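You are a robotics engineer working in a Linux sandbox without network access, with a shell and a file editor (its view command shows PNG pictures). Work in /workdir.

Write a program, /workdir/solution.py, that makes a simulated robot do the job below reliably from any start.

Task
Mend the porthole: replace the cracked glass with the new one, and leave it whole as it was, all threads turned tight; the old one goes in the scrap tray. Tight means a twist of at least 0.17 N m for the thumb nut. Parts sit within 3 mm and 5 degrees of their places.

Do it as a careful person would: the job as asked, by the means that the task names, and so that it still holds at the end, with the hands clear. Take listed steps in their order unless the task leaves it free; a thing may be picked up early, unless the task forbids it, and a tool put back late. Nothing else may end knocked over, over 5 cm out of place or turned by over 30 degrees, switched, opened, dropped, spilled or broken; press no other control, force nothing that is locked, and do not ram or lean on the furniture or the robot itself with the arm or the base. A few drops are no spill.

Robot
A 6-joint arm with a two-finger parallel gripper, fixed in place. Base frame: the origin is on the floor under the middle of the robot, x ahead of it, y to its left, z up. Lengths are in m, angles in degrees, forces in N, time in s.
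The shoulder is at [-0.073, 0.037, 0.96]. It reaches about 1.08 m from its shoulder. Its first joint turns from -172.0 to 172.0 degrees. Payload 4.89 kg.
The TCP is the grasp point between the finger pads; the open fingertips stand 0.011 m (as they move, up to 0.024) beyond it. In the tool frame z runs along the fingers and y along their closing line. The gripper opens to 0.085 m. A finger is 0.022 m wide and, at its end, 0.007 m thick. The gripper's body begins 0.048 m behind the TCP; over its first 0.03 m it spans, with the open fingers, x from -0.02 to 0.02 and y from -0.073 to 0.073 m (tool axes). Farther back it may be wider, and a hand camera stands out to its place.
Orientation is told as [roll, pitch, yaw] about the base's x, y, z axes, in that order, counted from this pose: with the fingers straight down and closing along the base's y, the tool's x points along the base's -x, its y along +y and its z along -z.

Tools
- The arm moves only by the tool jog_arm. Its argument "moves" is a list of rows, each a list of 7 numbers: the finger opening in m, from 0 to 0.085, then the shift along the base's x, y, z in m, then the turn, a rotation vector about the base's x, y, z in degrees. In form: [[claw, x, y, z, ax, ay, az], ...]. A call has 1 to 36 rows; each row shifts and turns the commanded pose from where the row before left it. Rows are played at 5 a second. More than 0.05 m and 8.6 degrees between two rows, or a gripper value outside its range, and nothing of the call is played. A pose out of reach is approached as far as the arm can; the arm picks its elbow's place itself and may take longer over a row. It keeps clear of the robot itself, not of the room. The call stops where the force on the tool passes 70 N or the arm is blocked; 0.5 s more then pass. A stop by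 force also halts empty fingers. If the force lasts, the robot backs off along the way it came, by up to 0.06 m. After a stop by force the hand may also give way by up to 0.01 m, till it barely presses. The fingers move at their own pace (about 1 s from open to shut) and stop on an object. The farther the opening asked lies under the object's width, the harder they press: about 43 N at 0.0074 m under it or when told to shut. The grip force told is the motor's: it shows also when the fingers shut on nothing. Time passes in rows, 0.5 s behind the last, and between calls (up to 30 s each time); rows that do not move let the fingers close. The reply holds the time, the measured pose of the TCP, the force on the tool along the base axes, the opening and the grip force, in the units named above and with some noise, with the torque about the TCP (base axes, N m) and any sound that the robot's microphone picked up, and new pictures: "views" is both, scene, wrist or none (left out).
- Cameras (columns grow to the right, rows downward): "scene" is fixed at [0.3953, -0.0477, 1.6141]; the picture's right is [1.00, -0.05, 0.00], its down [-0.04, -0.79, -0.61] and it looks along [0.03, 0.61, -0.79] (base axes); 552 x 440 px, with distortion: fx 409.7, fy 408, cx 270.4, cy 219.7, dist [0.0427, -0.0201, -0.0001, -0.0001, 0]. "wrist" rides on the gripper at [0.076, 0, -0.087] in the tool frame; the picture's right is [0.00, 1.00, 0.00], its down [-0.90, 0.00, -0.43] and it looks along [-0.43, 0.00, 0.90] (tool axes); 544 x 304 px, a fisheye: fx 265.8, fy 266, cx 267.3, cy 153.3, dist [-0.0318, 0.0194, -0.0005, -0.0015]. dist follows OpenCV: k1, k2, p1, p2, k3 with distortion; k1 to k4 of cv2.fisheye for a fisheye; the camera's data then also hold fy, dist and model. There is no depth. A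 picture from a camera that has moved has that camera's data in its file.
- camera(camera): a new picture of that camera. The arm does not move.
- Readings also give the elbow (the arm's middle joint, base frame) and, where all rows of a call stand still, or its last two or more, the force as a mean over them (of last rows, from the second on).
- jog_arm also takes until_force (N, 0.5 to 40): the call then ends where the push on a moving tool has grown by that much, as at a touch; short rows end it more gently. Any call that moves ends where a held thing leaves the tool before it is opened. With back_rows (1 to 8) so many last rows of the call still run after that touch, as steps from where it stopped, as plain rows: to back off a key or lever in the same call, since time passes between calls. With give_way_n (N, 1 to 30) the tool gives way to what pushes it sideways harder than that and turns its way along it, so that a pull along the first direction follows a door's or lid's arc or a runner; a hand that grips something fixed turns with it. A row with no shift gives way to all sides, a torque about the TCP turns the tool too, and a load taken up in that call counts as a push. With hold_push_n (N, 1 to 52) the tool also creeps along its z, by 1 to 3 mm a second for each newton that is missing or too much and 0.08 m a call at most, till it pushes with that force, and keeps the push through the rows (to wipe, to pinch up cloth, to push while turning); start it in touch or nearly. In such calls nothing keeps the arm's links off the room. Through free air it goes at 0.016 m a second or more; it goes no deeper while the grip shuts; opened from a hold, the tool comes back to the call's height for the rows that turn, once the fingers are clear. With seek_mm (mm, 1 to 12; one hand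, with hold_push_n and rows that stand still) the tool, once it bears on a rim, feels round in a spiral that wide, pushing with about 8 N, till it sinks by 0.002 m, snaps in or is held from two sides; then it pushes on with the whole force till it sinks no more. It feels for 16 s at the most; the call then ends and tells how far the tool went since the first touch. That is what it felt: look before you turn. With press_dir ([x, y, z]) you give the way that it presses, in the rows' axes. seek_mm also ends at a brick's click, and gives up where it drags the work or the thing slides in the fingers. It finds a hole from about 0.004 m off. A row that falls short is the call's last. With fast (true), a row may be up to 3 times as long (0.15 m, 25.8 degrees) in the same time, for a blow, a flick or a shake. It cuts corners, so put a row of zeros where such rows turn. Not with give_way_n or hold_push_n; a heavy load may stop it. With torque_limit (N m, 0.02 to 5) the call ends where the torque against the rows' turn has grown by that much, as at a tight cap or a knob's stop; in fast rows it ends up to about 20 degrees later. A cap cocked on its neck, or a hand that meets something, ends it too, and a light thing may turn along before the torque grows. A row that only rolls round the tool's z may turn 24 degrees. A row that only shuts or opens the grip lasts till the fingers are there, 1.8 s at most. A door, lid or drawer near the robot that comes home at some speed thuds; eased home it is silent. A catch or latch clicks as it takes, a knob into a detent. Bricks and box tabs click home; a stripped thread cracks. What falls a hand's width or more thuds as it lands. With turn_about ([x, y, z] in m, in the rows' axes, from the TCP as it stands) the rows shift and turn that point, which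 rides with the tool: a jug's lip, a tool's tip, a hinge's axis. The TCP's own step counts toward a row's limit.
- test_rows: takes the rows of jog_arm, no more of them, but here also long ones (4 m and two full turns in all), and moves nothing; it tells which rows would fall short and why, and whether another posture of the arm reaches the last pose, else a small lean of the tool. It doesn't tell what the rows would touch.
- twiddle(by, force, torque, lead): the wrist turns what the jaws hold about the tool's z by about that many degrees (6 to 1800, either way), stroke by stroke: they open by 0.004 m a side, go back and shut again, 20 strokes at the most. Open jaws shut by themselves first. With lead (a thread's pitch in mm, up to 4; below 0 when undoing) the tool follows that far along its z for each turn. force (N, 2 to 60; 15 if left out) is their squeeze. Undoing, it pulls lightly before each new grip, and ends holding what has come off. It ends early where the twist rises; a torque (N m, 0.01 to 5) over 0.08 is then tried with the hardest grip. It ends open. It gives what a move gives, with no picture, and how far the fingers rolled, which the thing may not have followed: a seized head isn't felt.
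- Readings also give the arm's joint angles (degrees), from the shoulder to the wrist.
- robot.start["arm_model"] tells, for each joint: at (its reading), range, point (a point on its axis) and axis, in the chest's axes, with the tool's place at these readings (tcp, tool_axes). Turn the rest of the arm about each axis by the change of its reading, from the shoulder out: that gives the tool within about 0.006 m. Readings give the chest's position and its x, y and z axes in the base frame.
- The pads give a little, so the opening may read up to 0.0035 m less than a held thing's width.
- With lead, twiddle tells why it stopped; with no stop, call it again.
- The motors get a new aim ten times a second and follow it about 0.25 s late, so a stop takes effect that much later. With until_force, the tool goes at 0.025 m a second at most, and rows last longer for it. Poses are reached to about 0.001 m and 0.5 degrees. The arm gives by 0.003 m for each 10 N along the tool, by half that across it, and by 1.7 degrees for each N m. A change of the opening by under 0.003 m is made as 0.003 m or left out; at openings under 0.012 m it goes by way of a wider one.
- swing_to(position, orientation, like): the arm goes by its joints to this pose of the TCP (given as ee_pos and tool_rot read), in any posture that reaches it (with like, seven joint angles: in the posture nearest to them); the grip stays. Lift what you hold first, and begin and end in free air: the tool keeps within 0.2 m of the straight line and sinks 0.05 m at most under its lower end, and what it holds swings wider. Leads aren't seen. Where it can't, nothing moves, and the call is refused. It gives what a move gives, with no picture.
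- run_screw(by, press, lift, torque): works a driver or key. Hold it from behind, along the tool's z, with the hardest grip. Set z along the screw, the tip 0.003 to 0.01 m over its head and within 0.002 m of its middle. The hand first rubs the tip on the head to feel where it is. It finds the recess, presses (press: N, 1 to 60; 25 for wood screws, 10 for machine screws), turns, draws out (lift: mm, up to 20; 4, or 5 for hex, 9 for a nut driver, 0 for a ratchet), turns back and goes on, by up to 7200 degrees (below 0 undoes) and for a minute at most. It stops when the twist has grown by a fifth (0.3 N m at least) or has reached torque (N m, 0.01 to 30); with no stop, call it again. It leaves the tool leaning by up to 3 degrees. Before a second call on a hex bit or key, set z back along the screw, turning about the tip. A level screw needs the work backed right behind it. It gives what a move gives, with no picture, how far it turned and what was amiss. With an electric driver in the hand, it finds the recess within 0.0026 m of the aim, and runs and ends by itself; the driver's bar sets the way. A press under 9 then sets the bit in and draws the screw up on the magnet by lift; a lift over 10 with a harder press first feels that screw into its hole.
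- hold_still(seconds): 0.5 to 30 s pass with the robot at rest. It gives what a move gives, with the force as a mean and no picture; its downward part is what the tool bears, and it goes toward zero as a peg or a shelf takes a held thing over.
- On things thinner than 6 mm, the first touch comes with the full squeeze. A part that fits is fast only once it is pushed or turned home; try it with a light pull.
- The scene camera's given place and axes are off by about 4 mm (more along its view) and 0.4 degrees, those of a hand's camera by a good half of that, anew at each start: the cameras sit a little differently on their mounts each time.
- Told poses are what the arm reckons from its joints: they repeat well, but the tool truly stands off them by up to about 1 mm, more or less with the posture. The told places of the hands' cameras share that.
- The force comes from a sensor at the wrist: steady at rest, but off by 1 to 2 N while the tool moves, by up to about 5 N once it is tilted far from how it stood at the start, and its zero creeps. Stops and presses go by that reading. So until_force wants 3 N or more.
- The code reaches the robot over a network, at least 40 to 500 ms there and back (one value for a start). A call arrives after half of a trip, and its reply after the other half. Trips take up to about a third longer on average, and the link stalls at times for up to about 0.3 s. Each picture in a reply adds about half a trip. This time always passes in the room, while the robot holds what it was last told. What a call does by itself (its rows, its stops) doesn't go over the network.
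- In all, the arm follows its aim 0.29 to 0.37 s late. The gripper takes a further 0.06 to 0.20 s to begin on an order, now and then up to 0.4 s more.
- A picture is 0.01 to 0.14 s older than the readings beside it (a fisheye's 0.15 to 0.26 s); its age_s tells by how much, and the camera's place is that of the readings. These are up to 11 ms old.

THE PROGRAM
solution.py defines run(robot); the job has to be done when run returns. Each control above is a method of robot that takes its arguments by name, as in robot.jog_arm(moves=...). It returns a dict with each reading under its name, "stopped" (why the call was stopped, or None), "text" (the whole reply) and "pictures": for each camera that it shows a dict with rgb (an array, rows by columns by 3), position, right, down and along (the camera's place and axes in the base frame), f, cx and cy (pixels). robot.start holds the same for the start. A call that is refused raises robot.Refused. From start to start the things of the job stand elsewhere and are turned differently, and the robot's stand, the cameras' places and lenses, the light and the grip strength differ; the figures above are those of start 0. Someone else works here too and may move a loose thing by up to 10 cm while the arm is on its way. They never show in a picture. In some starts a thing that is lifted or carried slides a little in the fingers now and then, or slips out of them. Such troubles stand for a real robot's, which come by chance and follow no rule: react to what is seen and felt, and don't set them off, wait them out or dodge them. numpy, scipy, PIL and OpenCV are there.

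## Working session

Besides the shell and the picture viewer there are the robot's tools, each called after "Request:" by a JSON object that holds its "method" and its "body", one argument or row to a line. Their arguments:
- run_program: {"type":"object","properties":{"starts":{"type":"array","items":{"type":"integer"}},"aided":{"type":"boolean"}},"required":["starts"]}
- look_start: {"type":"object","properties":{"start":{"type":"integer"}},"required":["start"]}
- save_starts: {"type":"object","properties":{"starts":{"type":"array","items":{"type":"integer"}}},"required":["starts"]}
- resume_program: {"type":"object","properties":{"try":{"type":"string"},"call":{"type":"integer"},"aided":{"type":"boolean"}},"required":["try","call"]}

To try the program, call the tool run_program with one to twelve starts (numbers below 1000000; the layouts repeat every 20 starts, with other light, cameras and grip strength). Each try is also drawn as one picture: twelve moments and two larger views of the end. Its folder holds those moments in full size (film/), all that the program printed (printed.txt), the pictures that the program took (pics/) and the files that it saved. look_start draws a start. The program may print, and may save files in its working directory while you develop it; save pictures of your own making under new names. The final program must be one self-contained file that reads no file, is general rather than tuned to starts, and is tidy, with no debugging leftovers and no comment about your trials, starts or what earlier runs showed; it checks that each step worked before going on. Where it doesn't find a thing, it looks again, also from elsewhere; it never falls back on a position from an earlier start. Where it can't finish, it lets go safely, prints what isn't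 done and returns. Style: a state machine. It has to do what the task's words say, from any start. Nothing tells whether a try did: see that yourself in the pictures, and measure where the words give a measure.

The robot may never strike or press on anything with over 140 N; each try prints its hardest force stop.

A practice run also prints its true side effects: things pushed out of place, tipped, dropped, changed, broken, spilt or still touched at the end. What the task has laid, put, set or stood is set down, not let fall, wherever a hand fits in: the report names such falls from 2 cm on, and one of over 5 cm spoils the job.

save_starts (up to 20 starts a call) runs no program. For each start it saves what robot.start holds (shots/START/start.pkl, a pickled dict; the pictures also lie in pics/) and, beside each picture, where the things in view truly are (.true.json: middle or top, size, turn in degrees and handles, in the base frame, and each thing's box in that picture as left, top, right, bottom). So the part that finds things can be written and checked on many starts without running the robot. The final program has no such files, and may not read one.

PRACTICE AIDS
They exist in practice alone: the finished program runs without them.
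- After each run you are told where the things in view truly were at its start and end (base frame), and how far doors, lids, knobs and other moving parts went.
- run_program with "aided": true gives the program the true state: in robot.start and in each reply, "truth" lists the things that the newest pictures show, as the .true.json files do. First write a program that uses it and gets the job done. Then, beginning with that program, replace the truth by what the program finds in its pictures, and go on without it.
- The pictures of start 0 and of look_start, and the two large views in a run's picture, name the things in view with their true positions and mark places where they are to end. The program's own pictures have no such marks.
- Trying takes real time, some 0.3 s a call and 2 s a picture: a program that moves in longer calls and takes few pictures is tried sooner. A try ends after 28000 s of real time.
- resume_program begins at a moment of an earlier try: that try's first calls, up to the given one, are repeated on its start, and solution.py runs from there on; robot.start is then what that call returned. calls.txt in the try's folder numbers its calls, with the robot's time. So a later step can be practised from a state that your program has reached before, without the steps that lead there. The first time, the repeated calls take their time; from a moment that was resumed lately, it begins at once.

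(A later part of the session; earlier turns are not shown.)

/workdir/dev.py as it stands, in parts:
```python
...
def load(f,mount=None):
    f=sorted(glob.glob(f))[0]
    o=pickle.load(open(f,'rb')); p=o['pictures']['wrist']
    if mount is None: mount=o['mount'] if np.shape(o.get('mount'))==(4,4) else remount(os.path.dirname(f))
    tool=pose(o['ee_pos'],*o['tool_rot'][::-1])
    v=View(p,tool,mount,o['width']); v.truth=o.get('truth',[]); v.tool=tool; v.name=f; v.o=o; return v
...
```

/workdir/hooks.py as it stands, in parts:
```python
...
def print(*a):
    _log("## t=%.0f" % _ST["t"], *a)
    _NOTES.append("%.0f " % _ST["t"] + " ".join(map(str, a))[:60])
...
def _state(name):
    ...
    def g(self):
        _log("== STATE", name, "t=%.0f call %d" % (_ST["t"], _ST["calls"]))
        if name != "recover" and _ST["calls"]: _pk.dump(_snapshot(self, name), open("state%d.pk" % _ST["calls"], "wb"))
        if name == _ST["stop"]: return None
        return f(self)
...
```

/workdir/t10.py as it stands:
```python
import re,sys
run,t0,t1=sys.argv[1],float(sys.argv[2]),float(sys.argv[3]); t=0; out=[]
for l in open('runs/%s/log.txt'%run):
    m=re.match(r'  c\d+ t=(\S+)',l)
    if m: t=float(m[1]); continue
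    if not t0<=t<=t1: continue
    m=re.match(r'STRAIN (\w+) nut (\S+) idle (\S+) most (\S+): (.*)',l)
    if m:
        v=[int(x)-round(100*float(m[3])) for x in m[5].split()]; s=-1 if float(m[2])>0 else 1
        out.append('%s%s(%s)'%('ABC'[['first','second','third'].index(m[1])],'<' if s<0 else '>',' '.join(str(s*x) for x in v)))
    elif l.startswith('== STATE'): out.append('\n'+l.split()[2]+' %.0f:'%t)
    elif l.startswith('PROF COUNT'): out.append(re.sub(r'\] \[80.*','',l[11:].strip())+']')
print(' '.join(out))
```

Request:
{"method": "run_program", "body": {
  "starts": [512,513,514,515,516,517,518,519,520,521,522,523],
  "aided": true
}}

```text
start 512: the program ran to its end; ended at 2257 s after 1250 calls; force stops 0; side effects: none; picture: runs/040_start512/film.png
truly, at the start (base frame, m): porthole frame middle [0.641, 0.427, 0.774], turned -85.0 degrees; glass middle [0.651, 0.276, 0.758], turned -47.0 degrees; porthole gasket middle [0.641, 0.427, 0.783], turned -85.0 degrees; porthole bezel middle [0.653, 0.428, 0.792], turned -85.0 degrees; porthole guard middle [0.653, 0.428, 0.806], turned -85.0 degrees; thumb nut middle [0.688, 0.431, 0.807], turned -85.0 degrees; thumb nut middle [0.615, 0.466, 0.807], turned -85.0 degrees; thumb nut middle [0.621, 0.385, 0.807], turned -85.0 degrees; cracked glass middle [0.641, 0.427, 0.776], turned -85.0 degrees; scrap top [0.619, 0.616, 0.744], turned -97.0 degrees
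truly, at the end (base frame, m): porthole frame middle [0.642, 0.428, 0.774], turned -86.0 degrees; glass middle [0.642, 0.428, 0.776], turned -43.0 degrees; porthole gasket middle [0.642, 0.428, 0.783], turned -85.0 degrees; porthole bezel middle [0.654, 0.429, 0.792], turned -85.0 degrees; porthole guard middle [0.653, 0.429, 0.806], turned -84.0 degrees; thumb nut middle [0.688, 0.432, 0.807], turned 100.0 degrees; thumb nut middle [0.615, 0.467, 0.807], turned 33.0 degrees; thumb nut middle [0.621, 0.386, 0.807], turned 109.0 degrees; cracked glass middle [0.619, 0.617, 0.752], turned -98.0 degrees; scrap top [0.619, 0.616, 0.744], turned -97.0 degrees; porthole parts board middle [0.643, 0.196, 0.745], turned -94.0 degrees; scrap tray middle [0.619, 0.616, 0.756], turned -97.0 degrees; leaflet middle [0.916, 0.396, 0.873], turned -88.0 degrees; white plug middle [0.546, 0.035, 0.746], turned -90.0 degrees; white lead middle [0.648, 0.02, 0.743]; duster middle [0.648, 0.769, 0.76], its own corners [[0.53, 0.774, 0.741], [0.651, 0.828, 0.741], [0.76, 0.689, 0.765], [0.728, 0.783, 0.758]], 21% lying open
cpu 47 6 notes; 2254 Done: the porthole has its new glass and is tight; the old g

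start 513: the program ran to its end; ended at 2210 s after 1084 calls; force stops 0; side effects: none; picture: runs/040_start513/film.png
truly, at the start (base frame, m): porthole frame middle [0.465, 0.461, 0.774], turned -98.0 degrees; glass middle [0.578, 0.311, 0.758], turned 36.0 degrees; porthole gasket middle [0.465, 0.461, 0.783], turned -98.0 degrees; porthole bezel middle [0.477, 0.46, 0.792], turned -98.0 degrees; porthole guard middle [0.477, 0.46, 0.806], turned -98.0 degrees; thumb nut middle [0.511, 0.455, 0.807], turned -98.0 degrees; thumb nut middle [0.447, 0.505, 0.807], turned -98.0 degrees; thumb nut middle [0.436, 0.424, 0.807], turned -98.0 degrees; cracked glass middle [0.465, 0.461, 0.776], turned -98.0 degrees; scrap top [0.623, 0.669, 0.744], turned -108.0 degrees; porthole parts board middle [0.625, 0.23, 0.745], turned -90.0 degrees; white plug middle [0.546, 0.085, 0.746], turned -90.0 degrees
truly, at the end (base frame, m): porthole frame middle [0.463, 0.461, 0.774], turned -98.0 degrees; glass middle [0.463, 0.461, 0.776], turned 28.0 degrees; porthole gasket middle [0.464, 0.461, 0.783], turned -98.0 degrees; porthole bezel middle [0.475, 0.459, 0.792], turned -97.0 degrees; porthole guard middle [0.475, 0.459, 0.806], turned -97.0 degrees; thumb nut middle [0.51, 0.454, 0.807], turned 80.0 degrees; thumb nut middle [0.445, 0.504, 0.807], turned 79.0 degrees; thumb nut middle [0.434, 0.424, 0.807], turned 98.0 degrees; cracked glass middle [0.624, 0.669, 0.752], turned -18.0 degrees; scrap top [0.623, 0.669, 0.744], turned -108.0 degrees; porthole parts board middle [0.625, 0.23, 0.745], turned -90.0 degrees; scrap tray middle [0.623, 0.669, 0.756], turned -108.0 degrees; white plug middle [0.546, 0.085, 0.746], turned -90.0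 degrees; white plug middle [0.546, 0.055, 0.746], turned -90.0 degrees
cpu 45 5 notes; 2205 Done: the porthole has its new glass and is tight; the old g

start 514: the program ran to its end; ended at 2414 s after 1236 calls; force stops 0; side effects: none; picture: runs/040_start514/film.png
truly, at the start (base frame, m): porthole frame middle [0.626, 0.568, 0.774], turned -89.0 degrees; glass middle [0.678, 0.424, 0.758], turned -135.0 degrees; porthole gasket middle [0.626, 0.568, 0.783], turned -89.0 degrees; porthole bezel middle [0.637, 0.568, 0.792], turned -89.0 degrees; porthole guard middle [0.637, 0.568, 0.806], turned -89.0 degrees; thumb nut middle [0.673, 0.568, 0.807], turned -89.0 degrees; thumb nut middle [0.601, 0.608, 0.807], turned -89.0 degrees; thumb nut middle [0.603, 0.526, 0.807], turned -89.0 degrees; cracked glass middle [0.625, 0.568, 0.776], turned -89.0 degrees; scrap top [0.591, 0.764, 0.744], turned -63.0 degrees; orange plug middle [0.548, 0.065, 0.746], turned -90.0 degrees; orange plug middle [0.548, 0.035, 0.746], turned -90.0 degrees; red plug middle [0.548, 0.095, 0.746], turned -90.0 degrees; yellow plug middle [0.548, 0.005, 0.746], turned -90.0 degrees; red plug middle [0.548, 0.125, 0.746], turned -90.0 degrees; yellow plug middle [0.548, -0.025, 0.746], turned -90.0 degrees
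truly, at the end (base frame, m): porthole frame middle [0.625, 0.568, 0.774], turned -89.0 degrees; glass middle [0.625, 0.568, 0.776], turned -133.0 degrees; porthole gasket middle [0.625, 0.569, 0.783], turned -89.0 degrees; porthole bezel middle [0.637, 0.569, 0.792], turned -90.0 degrees; porthole guard middle [0.637, 0.568, 0.806], turned -89.0 degrees; thumb nut middle [0.672, 0.568, 0.807], turned 150.0 degrees; thumb nut middle [0.601, 0.608, 0.808], turned -65.0 degrees; thumb nut middle [0.602, 0.527, 0.807], turned -22.0 degrees; cracked glass middle [0.596, 0.754, 0.752], turned 27.0 degrees; scrap top [0.591, 0.764, 0.744], turned -63.0 degrees; porthole parts board middle [0.625, 0.33, 0.745], turned -90.0 degrees; scrap tray middle [0.591, 0.764, 0.756], turned -63.0 degrees; leaflet middle [0.892, 0.414, 0.873], turned -99.0 degrees; white plug middle [0.546, 0.185, 0.746], turned -90.0 degrees; white lead middle [0.648, 0.17, 0.743]; white plug middle [0.546, 0.155, 0.746], turned -90.0 degrees
cpu 42 4 notes; 2409 Not done: tighten nuts

start 515: the program ran to its end; ended at 2353 s after 1296 calls; force stops 0; side effects: none; picture: runs/040_start515/film.png
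truly, at the start (base frame, m): porthole frame middle [0.637, 0.472, 0.774], turned -95.0 degrees; glass middle [0.673, 0.3, 0.758], turned -155.0 degrees; porthole gasket middle [0.637, 0.472, 0.783], turned -95.0 degrees; porthole bezel middle [0.649, 0.471, 0.792], turned -95.0 degrees; porthole guard middle [0.649, 0.471, 0.806], turned -95.0 degrees; thumb nut middle [0.684, 0.468, 0.807], turned -95.0 degrees; thumb nut middle [0.617, 0.515, 0.807], turned -95.0 degrees; thumb nut middle [0.61, 0.434, 0.807], turned -95.0 degrees; cracked glass middle [0.637, 0.472, 0.776], turned -95.0 degrees; scrap top [0.592, 0.66, 0.744], turned -109.0 degrees; white plug middle [0.546, 0.085, 0.746], turned -90.0 degrees; porthole parts board middle [0.654, 0.241, 0.745], turned -89.0 degrees; white plug middle [0.546, 0.055, 0.746], turned -90.0 degrees; white lead middle [0.648, 0.07, 0.743]; red plug middle [0.548, 0.025, 0.746], turned -90.0 degrees; red plug middle [0.548, -0.005, 0.746], turned -90.0 degrees
truly, at the end (base frame, m): porthole frame middle [0.637, 0.472, 0.774], turned -95.0 degrees; glass middle [0.637, 0.473, 0.776], turned -160.0 degrees; porthole gasket middle [0.637, 0.473, 0.783], turned -94.0 degrees; porthole bezel middle [0.649, 0.472, 0.792], turned -94.0 degrees; porthole guard middle [0.649, 0.472, 0.806], turned -93.0 degrees; thumb nut middle [0.684, 0.469, 0.807], turned 13.0 degrees; thumb nut middle [0.617, 0.515, 0.807], turned 116.0 degrees; thumb nut middle [0.611, 0.434, 0.807], turned 73.0 degrees; cracked glass middle [0.592, 0.66, 0.752], turned -109.0 degrees; scrap top [0.592, 0.66, 0.744], turned -109.0 degrees; porthole parts board middle [0.654, 0.241, 0.745], turned -89.0 degrees; scrap tray middle [0.592, 0.66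, 0.756], turned -109.0 degrees; leaflet middle [0.904, 0.422, 0.873], turned -87.0 degrees; white plug middle [0.546, 0.085, 0.746], turned -90.0 degrees; white lead middle [0.648, 0.07, 0.743]; duster middle [0.648, 0.819, 0.76], its own corners [[0.53, 0.824, 0.741], [0.651, 0.878, 0.741], [0.76, 0.739, 0.765], [0.728, 0.833, 0.758]], 21% lying open
cpu 59 7 notes; 2349 Done: the porthole has its new glass and is tight; the old g

start 516: the program ran to its end; ended at 2393 s after 1304 calls; force stops 0; side effects: none; picture: runs/040_start516/film.png
truly, at the start (base frame, m): porthole frame middle [0.592, 0.374, 0.774], turned -81.0 degrees; glass middle [0.596, 0.219, 0.758], turned 134.0 degrees; porthole gasket middle [0.592, 0.374, 0.783], turned -81.0 degrees; porthole bezel middle [0.604, 0.375, 0.792], turned -81.0 degrees; porthole guard middle [0.604, 0.375, 0.806], turned -81.0 degrees; thumb nut middle [0.638, 0.381, 0.807], turned -81.0 degrees; thumb nut middle [0.562, 0.41, 0.807], turned -81.0 degrees; thumb nut middle [0.575, 0.33, 0.807], turned -81.0 degrees; cracked glass middle [0.592, 0.374, 0.776], turned -81.0 degrees; scrap top [0.621, 0.565, 0.744], turned -96.0 degrees
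truly, at the end (base frame, m): porthole frame middle [0.592, 0.374, 0.774], turned -81.0 degrees; glass middle [0.591, 0.374, 0.776], turned 127.0 degrees; porthole gasket middle [0.592, 0.374, 0.783], turned -80.0 degrees; porthole bezel middle [0.604, 0.376, 0.792], turned -81.0 degrees; porthole guard middle [0.604, 0.376, 0.806], turned -81.0 degrees; thumb nut middle [0.638, 0.381, 0.807], turned 48.0 degrees; thumb nut middle [0.563, 0.411, 0.807], turned 122.0 degrees; thumb nut middle [0.575, 0.33, 0.807], turned 29.0 degrees; cracked glass middle [0.621, 0.566, 0.752], turned -6.0 degrees; scrap top [0.621, 0.565, 0.744], turned -96.0 degrees; scrap tray middle [0.621, 0.565, 0.756], turned -96.0 degrees; porthole parts board middle [0.664, 0.126, 0.745], turned -92.0 degrees; duster middle [0.698, 0.719, 0.76], its own corners [[0.58, 0.724, 0.741], [0.701, 0.778, 0.741], [0.81, 0.639, 0.765], [0.778, 0.733, 0.758]], 21% lying open; leaflet middle [0.931, 0.317, 0.873], turned -81.0 degrees
cpu 51 6 notes; 2389 Not done: tighten nuts

start 517: the program ran to its end; ended at 1703 s after 738 calls; force stops 0; side effects: none; picture: runs/040_start517/film.png
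truly, at the start (base frame, m): porthole frame middle [0.616, 0.567, 0.774], turned -101.0 degrees; glass middle [0.676, 0.403, 0.758], turned -72.0 degrees; porthole gasket middle [0.616, 0.567, 0.783], turned -101.0 degrees; porthole bezel middle [0.627, 0.565, 0.792], turned -101.0 degrees; porthole guard middle [0.627, 0.565, 0.806], turned -101.0 degrees; thumb nut middle [0.662, 0.558, 0.807], turned -101.0 degrees; thumb nut middle [0.601, 0.612, 0.807], turned -101.0 degrees; thumb nut middle [0.585, 0.532, 0.807], turned -101.0 degrees; cracked glass middle [0.616, 0.567, 0.776], turned -101.0 degrees; scrap top [0.597, 0.762, 0.744], turned -75.0 degrees; red plug middle [0.598, 0.095, 0.746], turned -90.0 degrees; red plug middle [0.598, 0.125, 0.746], turned -90.0 degrees; orange plug middle [0.598, 0.065, 0.746], turned -90.0 degrees; white plug middle [0.596, 0.155, 0.746], turned -90.0 degrees; orange plug middle [0.598, 0.035, 0.746], turned -90.0 degrees; white plug middle [0.596, 0.185, 0.746], turned -90.0 degrees
truly, at the end (base frame, m): porthole frame middle [0.616, 0.567, 0.774], turned -101.0 degrees; glass middle [0.616, 0.567, 0.776], turned -69.0 degrees; porthole gasket middle [0.616, 0.567, 0.783], turned -101.0 degrees; porthole bezel middle [0.628, 0.565, 0.792], turned -101.0 degrees; porthole guard middle [0.627, 0.565, 0.806], turned -100.0 degrees; thumb nut middle [0.662, 0.558, 0.807], turned 81.0 degrees; thumb nut middle [0.6, 0.611, 0.807], turned 107.0 degrees; thumb nut middle [0.584, 0.532, 0.807], turned 93.0 degrees; cracked glass middle [0.601, 0.75, 0.752], turned 14.0 degrees; scrap top [0.597, 0.762, 0.744], turned -75.0 degrees; porthole parts board middle [0.663, 0.328, 0.745], turned -88.0 degrees; scrap tray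 middle [0.597, 0.762, 0.756], turned -75.0 degrees; leaflet middle [0.936, 0.525, 0.873], turned -83.0 degrees; white plug middle [0.596, 0.185, 0.746], turned -90.0 degrees; white plug middle [0.596, 0.155, 0.746], turned -90.0 degrees; white lead middle [0.698, 0.17, 0.743]
cpu 81 5 notes; 1699 Done: the porthole has its new glass and is tight; the old g

start 518: the program ran to its end; ended at 2453 s after 1243 calls; force stops 0; side effects: none; picture: runs/040_start518/film.png
truly, at the start (base frame, m): porthole frame middle [0.681, 0.416, 0.774], turned -74.0 degrees; glass middle [0.709, 0.248, 0.758], turned -108.0 degrees; porthole gasket middle [0.681, 0.416, 0.783], turned -74.0 degrees; porthole bezel middle [0.692, 0.419, 0.792], turned -74.0 degrees; porthole guard middle [0.692, 0.419, 0.806], turned -74.0 degrees; thumb nut middle [0.726, 0.429, 0.807], turned -74.0 degrees; thumb nut middle [0.647, 0.449, 0.807], turned -74.0 degrees; thumb nut middle [0.67, 0.37, 0.807], turned -74.0 degrees; cracked glass middle [0.681, 0.416, 0.776], turned -74.0 degrees; scrap top [0.641, 0.618, 0.744], turned -77.0 degrees; porthole parts board middle [0.675, 0.18, 0.745], turned -90.0 degrees; white plug middle [0.596, 0.035, 0.746], turned -90.0 degrees; white plug middle [0.596, 0.005, 0.746], turned -90.0 degrees; red plug middle [0.598, -0.025, 0.746], turned -90.0 degrees; white lead middle [0.698, 0.02, 0.743]; red plug middle [0.598, -0.055, 0.746], turned -90.0 degrees
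truly, at the end (base frame, m): porthole frame middle [0.68, 0.416, 0.774], turned -74.0 degrees; glass middle [0.68, 0.417, 0.776], turned -107.0 degrees; porthole gasket middle [0.681, 0.417, 0.783], turned -74.0 degrees; porthole bezel middle [0.692, 0.42, 0.792], turned -73.0 degrees; porthole guard middle [0.692, 0.42, 0.806], turned -73.0 degrees; thumb nut middle [0.725, 0.43, 0.807], turned 17.0 degrees; thumb nut middle [0.646, 0.449, 0.807], turned 137.0 degrees; thumb nut middle [0.669, 0.371, 0.807], turned 110.0 degrees; cracked glass middle [0.641, 0.618, 0.752], turned -77.0 degrees; scrap top [0.641, 0.618, 0.744], turned -77.0 degrees; scrap tray middle [0.641, 0.618, 0.756], turned -77.0 degrees; leaflet middle [0.941, 0.347, 0.873], turned -82.0 degrees; porthole parts board middle [0.675, 0.18, 0.745], turned -90.0 degrees; duster middle [0.698, 0.769, 0.76], its own corners [[0.58, 0.774, 0.741], [0.701, 0.828, 0.741], [0.81, 0.689, 0.765], [0.778, 0.783, 0.758]], 21% lying open
cpu 47 4 notes; 2449 Not done: tighten nuts

start 519: the program ran to its end; ended at 1584 s after 829 calls; force stops 0; side effects: none; picture: runs/040_start519/film.png
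truly, at the start (base frame, m): porthole frame middle [0.511, 0.456, 0.774], turned -82.0 degrees; glass middle [0.507, 0.294, 0.756], turned -133.0 degrees; porthole gasket middle [0.511, 0.456, 0.783], turned -82.0 degrees; porthole bezel middle [0.523, 0.458, 0.792], turned -82.0 degrees; porthole guard middle [0.523, 0.458, 0.806], turned -82.0 degrees; thumb nut middle [0.558, 0.463, 0.807], turned -82.0 degrees; thumb nut middle [0.482, 0.493, 0.807], turned -82.0 degrees; thumb nut middle [0.494, 0.413, 0.807], turned -82.0 degrees; cracked glass middle [0.511, 0.456, 0.776], turned -82.0 degrees; scrap top [0.596, 0.674, 0.744], turned -99.0 degrees
truly, at the end (base frame, m): porthole frame middle [0.511, 0.457, 0.774], turned -82.0 degrees; glass middle [0.511, 0.457, 0.776], turned -125.0 degrees; porthole gasket middle [0.511, 0.457, 0.783], turned -82.0 degrees; porthole bezel middle [0.523, 0.459, 0.792], turned -82.0 degrees; porthole guard middle [0.522, 0.459, 0.806], turned -81.0 degrees; thumb nut middle [0.557, 0.463, 0.807], turned 60.0 degrees; thumb nut middle [0.482, 0.494, 0.807], turned 126.0 degrees; thumb nut middle [0.493, 0.413, 0.807], turned 91.0 degrees; cracked glass middle [0.597, 0.674, 0.752], turned -100.0 degrees; scrap top [0.596, 0.674, 0.744], turned -99.0 degrees; porthole parts board middle [0.625, 0.23, 0.745], turned -90.0 degrees; scrap tray middle [0.596, 0.674, 0.756], turned -99.0 degrees; white plug middle [0.546, 0.085, 0.746], turned -90.0 degrees; leaflet middle [0.887, 0.326, 0.873], turned -96.0 degrees; white plug middle [0.546, 0.055, 0.746], turned -90.0 degrees; white lead middle [0.648, 0.07, 0.743]
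cpu 40 4 notes; 1581 Done: the porthole has its new glass and is tight; the old g

start 520: the program ran to its end; ended at 2246 s after 1161 calls; force stops 0; side effects: none; picture: runs/040_start520/film.png
truly, at the start (base frame, m): porthole frame middle [0.502, 0.466, 0.774], turned -97.0 degrees; glass middle [0.572, 0.324, 0.758], turned -171.0 degrees; porthole gasket middle [0.502, 0.466, 0.783], turned -97.0 degrees; porthole bezel middle [0.514, 0.464, 0.792], turned -97.0 degrees; porthole guard middle [0.514, 0.464, 0.806], turned -97.0 degrees; thumb nut middle [0.549, 0.46, 0.807], turned -97.0 degrees; thumb nut middle [0.484, 0.509, 0.807], turned -97.0 degrees; thumb nut middle [0.474, 0.428, 0.807], turned -97.0 degrees; cracked glass middle [0.502, 0.466, 0.776], turned -97.0 degrees; scrap top [0.535, 0.66, 0.744], turned -78.0 degrees; white plug middle [0.546, 0.085, 0.746], turned -90.0 degrees; white plug middle [0.546, 0.055, 0.746], turned -90.0 degrees; red plug middle [0.548, 0.025, 0.746], turned -90.0 degrees; porthole parts board middle [0.618, 0.229, 0.745], turned -93.0 degrees; white lead middle [0.648, 0.07, 0.743]; red plug middle [0.548, -0.005, 0.746], turned -90.0 degrees
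truly, at the end (base frame, m): porthole frame middle [0.502, 0.466, 0.774], turned -98.0 degrees; glass middle [0.502, 0.466, 0.776], turned -179.0 degrees; porthole gasket middle [0.502, 0.466, 0.783], turned -98.0 degrees; porthole bezel middle [0.514, 0.465, 0.792], turned -97.0 degrees; porthole guard middle [0.514, 0.465, 0.806], turned -96.0 degrees; thumb nut middle [0.548, 0.46, 0.807], turned 80.0 degrees; thumb nut middle [0.484, 0.509, 0.807], turned 111.0 degrees; thumb nut middle [0.473, 0.429, 0.807], turned 96.0 degrees; cracked glass middle [0.536, 0.661, 0.752], turned -80.0 degrees; scrap top [0.535, 0.66, 0.744], turned -78.0 degrees; scrap tray middle [0.535, 0.66, 0.756], turned -78.0 degrees; porthole parts board middle [0.618, 0.229, 0.745], turned -93.0 degrees; leaflet middle [0.91, 0.479, 0.873], turned -89.0 degrees; duster middle [0.648, 0.819, 0.76], its own corners [[0.53, 0.824, 0.741], [0.651, 0.878, 0.741], [0.76, 0.739, 0.765], [0.728, 0.833, 0.758]], 21% lying open; white plug middle [0.546, 0.085, 0.746], turned -90.0 degrees
cpu 46 5 notes; 2242 Done: the porthole has its new glass and is tight; the old g

start 521: the program ran to its end; ended at 2379 s after 1254 calls; force stops 0; side effects: none; picture: runs/040_start521/film.png
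truly, at the start (base frame, m): porthole frame middle [0.531, 0.366, 0.774], turned -84.0 degrees; glass middle [0.69, 0.198, 0.758], turned -148.0 degrees; porthole gasket middle [0.531, 0.366, 0.783], turned -84.0 degrees; porthole bezel middle [0.543, 0.367, 0.792], turned -84.0 degrees; porthole guard middle [0.543, 0.367, 0.806], turned -84.0 degrees; thumb nut middle [0.578, 0.371, 0.807], turned -84.0 degrees; thumb nut middle [0.504, 0.405, 0.807], turned -84.0 degrees; thumb nut middle [0.512, 0.324, 0.807], turned -84.0 degrees; cracked glass middle [0.531, 0.366, 0.776], turned -84.0 degrees; scrap top [0.621, 0.577, 0.744], turned -106.0 degrees; scrap tray middle [0.621, 0.577, 0.756], turned -106.0 degrees
truly, at the end (base frame, m): porthole frame middle [0.53, 0.366, 0.774], turned -84.0 degrees; glass middle [0.53, 0.366, 0.776], turned -142.0 degrees; porthole gasket middle [0.53, 0.367, 0.783], turned -84.0 degrees; porthole bezel middle [0.542, 0.368, 0.792], turned -84.0 degrees; porthole guard middle [0.542, 0.368, 0.806], turned -83.0 degrees; thumb nut middle [0.577, 0.371, 0.807], turned 92.0 degrees; thumb nut middle [0.503, 0.404, 0.807], turned 80.0 degrees; thumb nut middle [0.511, 0.323, 0.807], turned 110.0 degrees; cracked glass middle [0.621, 0.578, 0.752], turned -107.0 degrees; scrap top [0.621, 0.577, 0.744], turned -106.0 degrees; scrap tray middle [0.621, 0.577, 0.756], turned -106.0 degrees; porthole parts board middle [0.691, 0.132, 0.745], turned -92.0 degrees; leaflet middle [0.948, 0.351, 0.873], turned -89.0 degrees; duster middle [0.698, 0.719, 0.76], its own corners [[0.58, 0.724, 0.741], [0.701, 0.778, 0.741], [0.81, 0.639, 0.765], [0.778, 0.733, 0.758]], 21% lying open; white plug middle [0.596, -0.015, 0.746],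 turned -90.0 degrees
cpu 58 5 notes; 2375 Not done: tighten nuts

start 522: the program ran to its end; ended at 1648 s after 662 calls; force stops 0; side effects: none; picture: runs/040_start522/film.png
truly, at the start (base frame, m): porthole frame middle [0.573, 0.47, 0.774], turned -78.0 degrees; glass middle [0.557, 0.308, 0.755], turned -69.0 degrees; porthole gasket middle [0.573, 0.47, 0.783], turned -78.0 degrees; porthole bezel middle [0.585, 0.473, 0.792], turned -78.0 degrees; porthole guard middle [0.585, 0.473, 0.806], turned -78.0 degrees; thumb nut middle [0.619, 0.48, 0.807], turned -78.0 degrees; thumb nut middle [0.542, 0.505, 0.807], turned -78.0 degrees; thumb nut middle [0.559, 0.426, 0.807], turned -78.0 degrees; cracked glass middle [0.573, 0.47, 0.776], turned -78.0 degrees; scrap top [0.672, 0.661, 0.744], turned -96.0 degrees; porthole parts board middle [0.675, 0.23, 0.745], turned -90.0 degrees; white plug middle [0.596, 0.085, 0.746], turned -90.0 degrees
truly, at the end (base frame, m): porthole frame middle [0.572, 0.471, 0.774], turned -78.0 degrees; glass middle [0.572, 0.472, 0.776], turned -56.0 degrees; porthole gasket middle [0.573, 0.472, 0.783], turned -78.0 degrees; porthole bezel middle [0.584, 0.474, 0.792], turned -78.0 degrees; porthole guard middle [0.584, 0.474, 0.806], turned -77.0 degrees; thumb nut middle [0.618, 0.481, 0.807], turned 111.0 degrees; thumb nut middle [0.541, 0.506, 0.807], turned 132.0 degrees; thumb nut middle [0.558, 0.427, 0.807], turned 86.0 degrees; cracked glass middle [0.673, 0.661, 0.752], turned -96.0 degrees; scrap top [0.672, 0.661, 0.744], turned -96.0 degrees; porthole parts board middle [0.675, 0.23, 0.745], turned -90.0 degrees; scrap tray middle [0.672, 0.661, 0.756], turned -96.0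 degrees; white plug middle [0.596, 0.085, 0.746], turned -90.0 degrees; leaflet middle [0.949, 0.459, 0.873], turned -94.0 degrees; white plug middle [0.596, 0.055, 0.746], turned -90.0 degrees; white lead middle [0.698, 0.07, 0.743]
cpu 42 3 notes; 1643 Done: the porthole has its new glass and is tight; the old g

start 523: the program ran to its end; ended at 2228 s after 1204 calls; force stops 0; side effects: none; picture: runs/040_start523/film.png
truly, at the start (base frame, m): porthole frame middle [0.708, 0.563, 0.774], turned -92.0 degrees; glass middle [0.513, 0.438, 0.756], turned 106.0 degrees; porthole gasket middle [0.708, 0.563, 0.783], turned -92.0 degrees; porthole bezel middle [0.72, 0.562, 0.792], turned -92.0 degrees; porthole guard middle [0.72, 0.562, 0.806], turned -92.0 degrees; thumb nut middle [0.755, 0.561, 0.807], turned -92.0 degrees; thumb nut middle [0.686, 0.604, 0.807], turned -92.0 degrees; thumb nut middle [0.683, 0.523, 0.807], turned -92.0 degrees; cracked glass middle [0.708, 0.563, 0.776], turned -92.0 degrees; scrap top [0.523, 0.766, 0.744], turned -82.0 degrees; white plug middle [0.546, 0.185, 0.746], turned -90.0 degrees; white plug middle [0.546, 0.155, 0.746], turned -90.0 degrees; red plug middle [0.548, 0.125, 0.746], turned -90.0 degrees; white lead middle [0.648, 0.17, 0.743]; red plug middle [0.548, 0.095, 0.746], turned -90.0 degrees; red lead middle [0.648, 0.11, 0.743]
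truly, at the end (base frame, m): porthole frame middle [0.707, 0.563, 0.774], turned -93.0 degrees; glass middle [0.708, 0.563, 0.776], turned 101.0 degrees; porthole gasket middle [0.708, 0.563, 0.783], turned -92.0 degrees; porthole bezel middle [0.72, 0.563, 0.792], turned -92.0 degrees; porthole guard middle [0.719, 0.563, 0.806], turned -92.0 degrees; thumb nut middle [0.754, 0.561, 0.807], turned 56.0 degrees; thumb nut middle [0.686, 0.605, 0.807], turned 72.0 degrees; thumb nut middle [0.682, 0.524, 0.807], turned 110.0 degrees; cracked glass middle [0.523, 0.766, 0.752], turned 8.0 degrees; scrap top [0.523, 0.766, 0.744], turned -82.0 degrees; leaflet middle [0.915, 0.535, 0.873], turned -90.0 degrees; porthole parts board middle [0.637, 0.332, 0.745], turned -87.0 degrees; scrap tray middle [0.523, 0.766, 0.756], turned -82.0 degrees; white lead middle [0.648, 0.17, 0.743]; white plug middle [0.546, 0.185, 0.746], turned -90.0 degrees; white plug middle [0.546, 0.155, 0.746], turned -90.0 degrees
cpu 47 6 notes; 2225 Done: the porthole has its new glass and is tight; the old g
```

```bash
cd /workdir; for s in $(seq 512 523); do echo "--- $s"; grep -E '^(##|PRESS|NUTS|== STATE (slacken|take_off|level))' runs/040_start$s/log.txt | sed -E 's/The nuts hold at least/H/; s/ N m\.//; s/== STATE //; s/ call [0-9]+//; s/PRESS (first|second|third) nut/P/; s/PRESS guard/PG/; s/ turns \[130, 130, 130\]//; s/Done: the.*/DONE/' | awk '{ if ($1=="NUTS") {gsub(/[\047,]/,""); } printf "%s | ", $0 } END {print ""}' | sed -E 's/ z807//g; s/\[783 806\] //g; s/\[0 0 0\]//g; s/## //g'; done
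```

```text
--- 512
level_nuts t=869 | PG 0.36 turns [129, 129, 129] | P 1.65 turns [129, 129, 129] | P 0.67 turns [129, 129, 129] | P 0.56 turns [129, 129, 129] | level_nuts t=927 | PG 0.26 turns [129, 129, 129] | P 0.47 turns [129, 129, 129] | P 0.56 turns [129, 129, 129] | P 0.55 turns [129, 129, 129] | NUTS [95 124 154] [0 0 1] | t=1207 H 0.28, 0.12 and 0.19 | NUTS [99 120 152] [6 0 6] | t=1398 H 0.28, 0.36 and 0.22 | t=1398 AGAIN | slacken_nuts t=1398 | take_off_nut t=1604 | NUTS [-119 z808 -125 z808 -98 z808] [149 148 149] | take_off_nut t=1683 | NUTS [-119 z808 -81 z747 -98 z808] [149 2160 149] | NUTS [-119 z808 -81 z747 -98 z808] [149 2160 149] | level_nuts t=1818 | PG 0.32 turns [130, 129, 129] | P 0.30 turns [130, 129, 129] | P 0.63 turns [130, 129, 129] | P 0.53 turns [130, 129, 129] | NUTS [93 78 109] [1 11 0] | t=2079 H 0.30, 0.17 and 0.23 | NUTS [107 33 110] [11 0 0] | t=2254 H 0.36, 0.30 and 0.21 | t=2254 DONE | 
--- 513
level_nuts t=904 | PG 0.66 turns [129, 130, 130] | P 0.85 turns [129, 130, 130] | P 0.67 turns [129, 130, 130] | P 0.46 turns [129, 130, 130] | NUTS [127 110 96]  | t=1223 H 0.23, 0.26 and 0.23 | t=1223 AGAIN | slacken_nuts t=1223 | take_off_nut t=1461 | NUTS [-129 z808 -100 z808 -114 z808] [149 149 149] | take_off_nut t=1543 | NUTS [-129 z808 -56 z747 -114 z808] [149 2160 149] | NUTS [-129 z808 -56 z747 -114 z808] [149 2160 149] | level_nuts t=1685 | PG 0.59 | P 0.79 | P 0.79 | P 0.79 | NUTS [81 111 96]  | t=2002 H 0.19, 0.08 and 0.21 | NUTS [81 86 98] [0 0 1] | t=2205 H 0.20, 0.34 and 0.26 | t=2205 DONE | 
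--- 514
level_nuts t=950 | PG 0.86 | P 1.06 | P 1.06 | P 1.16 | NUTS [9 -89 z808 -15] [0 106 0] | t=1455 H 0.09, 0.14 and 0.06 | NUTS [7 -98 z808 -28]  | t=1768 H 0.09, 0.21 and 0.10 | NUTS [6 -96 z808 -69]  | t=2158 H 0.16, 0.22 and 0.12 | slacken_nuts t=2158 | t=2409 Not done: tighten nuts | 
--- 515
t=614 fit nuts: the fingers did not close on the first nut | level_nuts t=942 | PG 0.07 turns [129, 129, 129] | P 0.48 turns [129, 129, 129] | P 0.17 turns [129, 129, 129] | P 0.36 turns [129, 129, 129] | NUTS [39 116 143]  | t=1259 H 0.13, 0.19 and 0.26 | NUTS [17 158 102] [0 1 0] | t=1454 H 0.24, 0.25 and 0.33 | t=1454 AGAIN | slacken_nuts t=1454 | take_off_nut t=1661 | NUTS [121 z808 -100 z808 -109 z808] [149 149 149] | take_off_nut t=1742 | NUTS [121 z808 -100 z808 -62 z747] [149 149 2160] | NUTS [121 z808 -100 z808 -62 z747] [149 149 2160] | level_nuts t=1880 | PG -0.04 turns [130, 130, 129] | P 0.26 turns [130, 130, 129] | P 0.09 turns [130, 130, 129] | P 0.14 turns [130, 130, 129] | NUTS [0 160 100] [21 31 1] | t=2144 H 0.32, 0.10 and 0.11 | NUTS [11 121 98]  | t=2349 H 0.37, 0.29 and 0.33 | t=2349 DONE | 
--- 516
level_nuts t=885 | PG 0.38 turns [129, 130, 130] | P 0.87 turns [129, 130, 130] | P 0.79 turns [129, 130, 130] | P 0.47 turns [129, 130, 130] | NUTS [73 84 162] [0 0 17] | t=1203 H 0.15, 0.32 and 0.03 | NUTS [54 94 119] [0 5 0] | t=1385 H 0.20, 0.35 and 0.14 | NUTS [27 100 117] [26 5 0] | t=1580 H 0.35, 0.31 and 0.17 | slacken_nuts t=1580 | take_off_nut t=1797 | NUTS [137 z808 -153 z808 -116 z808] [148 149 149] | take_off_nut t=1878 | NUTS [137 z808 -153 z808 -72 z747] [148 149 2160] | NUTS [137 z808 -153 z808 -72 z747] [148 149 2160] | t=1945 fit nuts: the held part slipped out of the fingers | level_nuts t=2071 | PG 0.44 | P 0.33 | P 0.44 | P 0.44 | NUTS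 [54 91 68 z808] [51 27 51] | t=2296 H 0.31, 0.40 and 0.08 | t=2389 Not done: tighten nuts | 
--- 517
t=624 fit nuts: the held part slipped out of the fingers | t=880 fit nuts: the held part slipped out of the fingers | level_nuts t=1170 | PG -0.24 | P 0.17 | P 0.05 | P 0.17 | NUTS [123 107 137] [0 0 6] | t=1504 H 0.08, 0.22 and 0.25 | NUTS [82 108 101] [0 0 6] | t=1699 H 0.39, 0.25 and 0.29 | t=1699 DONE | 
--- 518
level_nuts t=916 | PG 0.26 turns [129, 130, 130] | P 0.45 turns [129, 130, 130] | P 0.57 turns [129, 130, 130] | P 0.36 turns [129, 130, 130] | NUTS [59 136 121]  | t=1306 H 0.17, 0.12 and 0.16 | NUTS [43 141 107]  | t=1517 H 0.38, 0.11 and 0.41 | NUTS [49 139 110] [5 0 11] | t=1737 H 0.36, 0.13 and 0.38 | slacken_nuts t=1737 | take_off_nut t=1974 | NUTS [-171 z808 -75 z808 -140 z808] [150 149 149] | take_off_nut t=2058 | NUTS [-123 z747 -75 z808 -140 z808] [2160 149 149] | NUTS [-123 z747 -75 z808 -140 z808] [2160 149 149] | level_nuts t=2202 | PG 0.07 turns [129, 130, 129] | P 0.66 turns [129, 130, 129] | P 0.65 turns [129, 130, 129] | P 0.30 turns [129, 130, 129] | t=2449 Not done: tighten nuts | 
--- 519
level_nuts t=862 | PG -0.22 turns [129, 130, 129] | P 0.09 turns [129, 130, 129] | P -0.12 turns [129, 130, 129] | P -0.12 turns [129, 130, 129] | NUTS [98 125 112]  | t=1185 H 0.08, 0.14 and 0.10 | NUTS [97 108 111]  | t=1389 H 0.08, 0.38 and 0.17 | NUTS [96 127 93] [0 21 0] | t=1581 H 0.35, 0.21 and 0.34 | t=1581 DONE | 
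--- 520
level_nuts t=884 | PG -0.25 turns [129, 129, 129] | P 0.06 turns [129, 129, 129] | P 0.15 turns [129, 129, 129] | P -0.14 turns [129, 129, 129] | NUTS [80 112 141]  | t=1256 H 0.16, 0.18 and 0.30 | NUTS [81 110 139] [0 0 22] | t=1475 H 0.19, 0.21 and 0.27 | t=1475 AGAIN | slacken_nuts t=1475 | take_off_nut t=1700 | NUTS [-129 z808 -99 z808 -99 z808] [149 150 149] | take_off_nut t=1782 | NUTS [-129 z808 -99 z808 -52 z747] [149 150 2160] | NUTS [-129 z808 -99 z808 -52 z747] [149 150 2160] | level_nuts t=1924 | PG -0.23 | P 0.26 | P -0.22 | P 0.07 | NUTS [81 111 96]  | t=2242 H 0.20, 0.22 and 0.19 | t=2242 DONE | 
--- 521
t=623 fit nuts: the fingers did not close on the first nut | level_nuts t=948 | PG -0.11 turns [129, 129, 130] | P -0.01 turns [129, 129, 130] | P -0.01 turns [129, 129, 130] | P 0.19 turns [129, 129, 130] | NUTS [97 90 110]  | t=1290 H 0.05, 0.32 and 0.17 | NUTS [96 92 108] [0 1 0] | t=1475 H 0.06, 0.28 and 0.19 | NUTS [97 87 110]  | t=1682 H 0.08, 0.31 and 0.19 | slacken_nuts t=1682 | take_off_nut t=1901 | NUTS [-115 z808 -125 z808 -103 z808] [150 150 150] | take_off_nut t=1982 | NUTS [-115 z808 -81 z747 -103 z808] [150 2160 150] | NUTS [-115 z808 -81 z747 -103 z808] [150 2160 150] | level_nuts t=2120 | PG -0.15 | P 0.14 | P -0.07 | P 0.07 | t=2375 Not done: tighten nuts | 
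--- 522
level_nuts t=1001 | PG -0.66 turns [129, 129, 130] | P 0.65 turns [129, 129, 130] | P -0.26 turns [129, 129, 130] | P -0.17 turns [129, 129, 130] | level_nuts t=1064 | PG -0.53 turns [129, 129, 130] | P -0.24 turns [129, 129, 130] | P -0.22 turns [129, 129, 130] | P -0.14 turns [129, 129, 130] | NUTS [138 173 117] [0 10 0] | t=1408 H 0.36, 0.22 and 0.13 | NUTS [118 133 104] [15 0 0] | t=1643 H 0.38, 0.20 and 0.39 | t=1643 DONE | 
--- 523
level_nuts t=888 | PG 0.26 | P 0.35 | P 0.77 | P 0.37 | NUTS [86 160 147]  | t=1207 H 0.17, 0.30 and 0.09 | NUTS [67 126 123] [0 5 0] | t=1382 H 0.44, 0.34 and 0.23 | t=1382 AGAIN | slacken_nuts t=1382 | take_off_nut t=1593 | NUTS [176 z808 -121 z808 -132 z808] [149 150 149] | take_off_nut t=1673 | NUTS [176 z808 -75 z747 -132 z808] [149 2160 149] | NUTS [176 z808 -75 z747 -132 z808] [149 2160 149] | level_nuts t=1812 | PG 0.24 turns [129, 129, 130] | P 0.33 turns [129, 129, 130] | P 0.54 turns [129, 129, 130] | P 0.24 turns [129, 129, 130] | NUTS [85 118 116] [45 11 16] | t=2078 H 0.31, 0.06 and 0.33 | NUTS [67 105 121] [11 0 16] | t=2225 H 0.44, 0.30 and 0.42 | t=2225 DONE | 
```

```bash
cd /workdir && python3 t10.py 040_start514 950 1460 | cut -c1-3500; echo; python3 t10.py 040_start514 2158 2420 | cut -c1-1500
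```

```text
tighten_nuts 986: A>(3 2 3 2 1 4 4) B>(6 16 21 24 33) C>(4 5 4 5 3 4 4) A>(0 3 3 4 2 2 0) C>(3 6 4 5 4 3 4) A>(3 2 2 5 6 4 2) C>(2 4 4 11 7 7 7) A>(1 2 2 2 4 10 8) C>(3 6 5 4 4 8 5) A>(1 2 3 2 2 2 6) C>(4 6 5 3 4 4 5) A>(10 12 5 3 3 5 4) C>(7 14 9 11 7 10 8) A>(0 6 17 25 17 5 19) C>(8 8 11 19 16 10 11) A>(18 4 5 7 6 6 8) C>(6 10 11 12 13 12 23) A>(11 26 31) C>(26 13 18 15 11 14 15) 
test_nuts 1321: A>(34) A<(9 9) A>(9 32) B>(20 25 20 16 9 1 16) B<(14 14) B>(6 21) B>(22 23 13 10 -1 11 13) B<(6 16) B>(18 29) C>(6 15 25 27) C<(6 7) C>(22 26) A>(35) A<(7 9) A>(13 32) B>(26) B<(9 14) B>(14 26) C>(34) C<(6 5) C>(25 35) 
retighten_nuts 1455:


slacken_nuts 2158: A<(4 9 11 6 8 9) B<(20 18 21 14 12 7) C<(16 14 10 7 10 11) A<(6 4 4 7 8 5) B<(7 15 21 6 20 16) C<(24 31 24 21 13 5) A<(4 7 5 6 2 5) B<(4 11 5 17 17 21) C<(14 28 30 27 17 12) A<(0 4 4 6 3 4) B<(18 16 14 16 10 10) C<(8 15 29 27 22 18) A<(2 2 5 2 4 2) B<(4 13 23 20 28 22) C<(15 7 21 31 7 6)
```

```bash
cd /workdir && python3 t10.py 040_start521 950 1700 | cut -c1-1500; echo; python3 t10.py 040_start518 950 1740 | cut -c1-1500
```

```text
tighten_nuts 981: A>(3 4 5 3 3 4 3) B>(4 4 4 3 3 4 4) C>(1 3 3 1 1 2 3) A>(2 3 3 3 2 3 1) B>(2 2 3 4 3 1 3) C>(-2 2 0 2 0 2 2) A>(1 3 1 3 1 2 4) B>(0 1 1 1 1 5 1) C>(1 2 3 4 9 3 3) A>(1 -1 5 13 15 1 18) B>(4 6 4 8 16 7 10) C>(5 6 8 12 9 20 33) A>(19 9 2 4 4 5 6) B>(16 22 22 26 30 38) A>(8 12 32) 
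test_nuts 1210: A>(26) A<(7 5) A>(9 28) B>(19 32) B<(19 32) B>(19 37) C>(33) C<(16 13) C>(21 35) A>(26) A<(5 5) A>(10 23) C>(32) C<(17 15) C>(20 32) 
retighten_nuts 1290: A<(9 4 5 5 2 2) C<(19 12 13 11 10 8) B<(17 11 13 8 4 6) C>(2 7 7 6 12 18 31 29 21) A>(2 5 6 3 8 18 30 28 22) 
tighten_nuts 1369: A>(21 16 7 16 31) B>(19 18 22 28 30 40) C>(19 13 0 21 34) 
test_nuts 1410: A>(30) A<(6 9) A>(10 31) B>(12 29) B<(23 28) B>(20 39) C>(32) C<(19 18) C>(20 31) A>(29) A<(6 6) A>(13 30) 
retighten_nuts 1475: A<(7 8 7 3 4 3) C<(15 16 10 13 12 7) B<(17 16 11 11 9 18) C<(4 14 3 4 4 5 5 3 5) A>(4 5 6 6 17 28 31 23 19) C>(2 2 1 1 1 8 5 2 1) 
tighten_nuts 1572: A>(13 9 15 32) B>(5 15 16 22 25 29 39) C>(5 10 9 13 21 30 32) 
test_nuts 1616: A>(20 38) A<(9 9) A>(11 36) B>(29) B<(27 31) B>(20 36) C>(31) C<(11 19) C>(23 31) A>(33) A<(8 8) A>(12 32) 
slacken_nuts 1682: A<(3 8 6 3 4 3)


tighten_nuts 950: A>(1 1 2 2 2 2 2) B>(2 3 2 2 2 2 3) C>(3 2 3 2 3 2 1) A>(0 1 3 2 2 2 2) B>(2 1 2 3 0 2 2) C>(1 2 2 2 0 1 2) A>(-1 2 1 1 2 1 2) B>(1 2 1 1 2 2 2) C>(3 3 2 2 4 5 3) A>(-1 2 3 2 2 4 10) B>(2 3 3 4 5 6 13) C>(0 5 6 8 9 10 14) A>(-1 3 2 6 8 9 10) B>(13 34) C>(7 13 28 39) A>(7 18 20 36) 
test_nuts 1206: A>(30) A<(18 14) A>(17 28) B>(28) B<(14 7) B>(12 27) C>(39) C<(18 14) C>(16 39) A>(29) A<(17 13) A>(15 34) B>(28) B<(12 11) B>(13 29) C>(31) C<(16 10) C>(16 33) 
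retighten_nuts 1306: B<(9 8 8 6 3 4) C<(6 9 5 7 5 3) A<(0 7 6 7 7 5) A>(3 7 3 10 8 10 32 9 17) C>(1 12 11 12 16 19 16 23 33) B>(3 8 9 18 28 40 33 29 20) 
tighten_nuts 1410: A>(30 43) B>(10 11 28 37) C>(20 35) 
test_nuts 1447: A>(19 38) A<(25 38) A>(28 44) B>(29) B<(8 10) B>(10 32) C>(5 22 41) C<(24 41) C>(25 41) B>(27) B<(11 7) B>(12 24) 
retighten_nuts 1517: B<(9 9 6 4 4 3) A<(28 33 29 32 28 21) C<(26 27 36 38 28 25) A<(15 -2 24 35 13 9 13 9 9) B>(0 4 6 7 9 20 32 35 30) A>(5 15 16 18 29 35 30 25 18) 
tighten_nuts 1622: A>(10 11 27 21 33) B>(19 24 15 9 28 37) C>(2 6 22 31) 
test_nuts 1665: A>(15 14 32) A<(33 36) A>(25 44) B>(38) B<(14 10) B>(16 34) C>(15 11 28) C<(34 38) C>(27 42) B>(28) B<(13 10) B>(17 29) 
slacken_nuts 1737:
```

```bash
cd /workdir && cat > t13.py <<'EOF'
import pickle,glob,sys,re
run=sys.argv[1]; t0=float(sys.argv[2]); last=None
for f in sorted(glob.glob('runs/%s/[0-9][0-9][0-9].pkl'%run)):
    o=pickle.load(open(f,'rb'))
    if o['time']<t0 or not o.get('truth'): continue
    d={t['name']:t for t in o['truth']}
    s=' | '.join('%s %s y%d t%s sz%s'%(n[-6:],[round(1000*x) for x in d[n]['centre']],d[n]['yaw'],d[n]['tilt'],round(1000*d[n]['size'][2],1)) for n in ('glass','porthole gasket','porthole bezel','porthole guard') if n in d)
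    if s!=last: print(f[-7:-4],int(o['time']),s)
    last=s
EOF
python3 t13.py 040_start514 380 | cut -c1-220; grep -E '^(== STATE|LOWER)' runs/040_start514/log.txt | sed -n '/fit_new_glass/,/level/p' | tr '\n' ';' | cut -c1-900
```

```text
== STATE fit_new_glass t=477 call 137;LOWER new glass 1.0;== STATE fit_bezel t=534 call 154;LOWER bezel 0.4;== STATE fit_guard t=594 call 171;LOWER guard 0.8;== STATE fit_nuts t=650 call 188;LOWER first nut 0.3;== STATE fit_nuts t=751 call 216;LOWER second nut 0.8;== STATE fit_nuts t=850 call 244;LOWER third nut 0.4;== STATE fit_nuts t=950 call 272;== STATE level_nuts t=950 call 272;Traceback (most recent call last):
  File "/workdir/t13.py", line 5, in <module>
    if o['time']<t0 or not o.get('truth'): continue
       ~^^^^^^^^
KeyError: 'time'
```

```bash
cd /workdir && for r in 040_start514 038_start503 038_start506 040_start513 040_start519; do echo $r; awk '/STATE fit_nuts/{f=1; printf "\n  nut: "} /STATE (level|tighten)/{exit} f&&/torque_limit/{match($0,/Tz [-0-9.]+/); a=substr($0,RSTART+3,RLENGTH-3); match($0,/F \[[^]]*\]/); b=substr($0,RSTART+2,RLENGTH-2); printf "%s%s ", a, b}' runs/$r/log.txt | sed 's/, /,/g'; echo; done | cut -c1-330
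```

```text
040_start514

  nut: 0.04[2.2,0.3,-2.5] 0.01[2.2,-1.1,1.8] 0.03[2.7,-1.4,-0.6] 0.02[2.3,-2.0,-0.8] 0.03[2.2,-1.6,-0.9] 0.01[1.9,-2.5,-0.4] 0.03[1.5,1.9,-0.8] 
  nut: 0.03[1.9,-0.2,-0.6] 0.04[1.6,-0.1,2.1] 0.03[1.1,0.5,-0.2] 0.04[1.0,0.0,-0.2] 0.03[1.7,-0.2,-0.1] 0.05[1.5,-0.1,-0.2] 0.11[1.1,-0.3,-0.5] 
  nut: 0.05[1.2,-0.6,0.0] 0.04[1.6,-0.9,-0.7] 0.03[1.3,-0.9,-0.2] 0.05[2.1,-1.2,0.1] 0.03[0.2,-4.2,0.3] 0.05[1.0,-0.7,-0.3] 0.02[-0.6,-4.7,0.6] 
  nut: 
038_start503

  nut: 0.02[1.3,-1.5,0.4] 0.01[0.2,-0.7,0.4] 0.01[1.1,-0.7,3.6] 0.0[0.0,-0.1,0.1] 0.03[0.9,-1.1,1.1] 0.03[0.5,-0.7,1.1] 0.05[0.9,-1.2,0.4] 
  nut: 0.01[0.3,-0.8,1.1] 0.02[1.1,-1.3,0.5] 0.01[0.9,-1.4,0.1] 0.02[1.2,-0.5,0.6] -0.01[1.7,-0.9,0.0] 0.01[1.0,-1.2,1.2] 0.14[1.3,-1.3,1.1] 
  nut: 0.03[0.7,-1.3,-0.2] 0.04[1.2,-0.9,2.9] 0.01[-0.1,-1.1,0.7] 0.01[-0.5,-0.4,0.8] -0.03[0.5,-1.5,0.3] -0.02[1.1,-1.5,0.2] 0.01[0.0,-1.6,0.2] 
  nut: 
038_start506

  nut: 
  nut: 0.03[-0.1,0.2,0.5] 0.04[0.2,0.6,1.0] 0.05[0.1,0.4,0.7] 0.04[0.1,0.4,0.4] 0.05[-0.2,0.3,0.6] 0.05[0.0,0.2,0.7] 0.03[0.2,0.1,0.5] 
  nut: 0.03[-0.1,0.3,0.4] 0.01[0.3,-0.9,0.6] 0.05[0.6,-0.3,0.1] 0.04[0.7,-0.2,0.7] 0.04[0.6,0.0,0.4] 0.05[0.7,-0.2,0.5] 0.27[0.0,-0.5,0.2] 
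  nut: 0.05[0.2,0.0,0.5] 0.03[-1.3,0.8,0.4] 0.03[-2.3,1.7,0.4] 0.04[-2.7,1.7,0.5] 0.04[-0.9,1.0,0.5] 0.05[-2.2,1.5,0.3] 0.06[0.1,-0.5,0.0] 
  nut: 
040_start513

  nut: 0.05[1.1,-2.2,0.5] 0.04[1.7,-2.8,0.7] 0.03[2.6,-2.8,0.3] 0.05[1.3,-3.5,0.5] 0.02[-1.2,-4.3,1.1] 0.03[1.0,-2.6,0.9] 0.05[1.1,-1.9,-0.1] 
  nut: 0.03[-0.8,0.2,0.5] 0.04[-1.0,0.4,0.5] 0.05[-0.1,-0.2,0.1] 0.03[-1.1,0.3,0.7] 0.03[-0.2,-0.4,0.5] 0.06[-1.2,-0.1,0.7] 0.02[-0.9,-0.7,0.2] 
  nut: 0.04[0.3,-0.3,0.4] 0.05[-0.2,0.0,0.4] 0.03[-0.9,0.5,0.5] 0.04[-0.4,-0.1,0.1] 0.03[0.1,-0.5,0.3] 0.04[0.0,-0.5,0.6] 0.04[-1.0,-0.4,0.1] 
  nut: 
040_start519

  nut: 0.04[2.3,-1.3,-3.3] 0.02[2.4,-1.8,0.2] 0.04[0.5,-3.5,1.0] 0.04[1.2,-2.6,1.2] 0.01[2.6,-1.1,0.2] 0.01[-0.3,-3.0,0.8] 0.04[2.8,-0.5,0.4] 
  nut: 0.03[-0.3,0.3,0.5] 0.02[-0.5,0.5,1.4] 0.02[0.4,0.6,0.6] 0.02[0.4,0.3,0.5] 0.03[0.1,0.1,0.3] 0.0[0.0,-0.3,0.8] -0.02[0.6,0.7,0.8] 
  nut: 0.01[0.1,0.0,0.8] 0.02[-0.3,0.4,0.6] 0.01[0.2,0.0,0.2] 0.03[0.0,0.6,0.7] 0.04[-0.3,0.4,1.0] -0.01[-0.6,0.5,0.0] 0.01[-1.9,2.4,0.2] 
  nut: 
```

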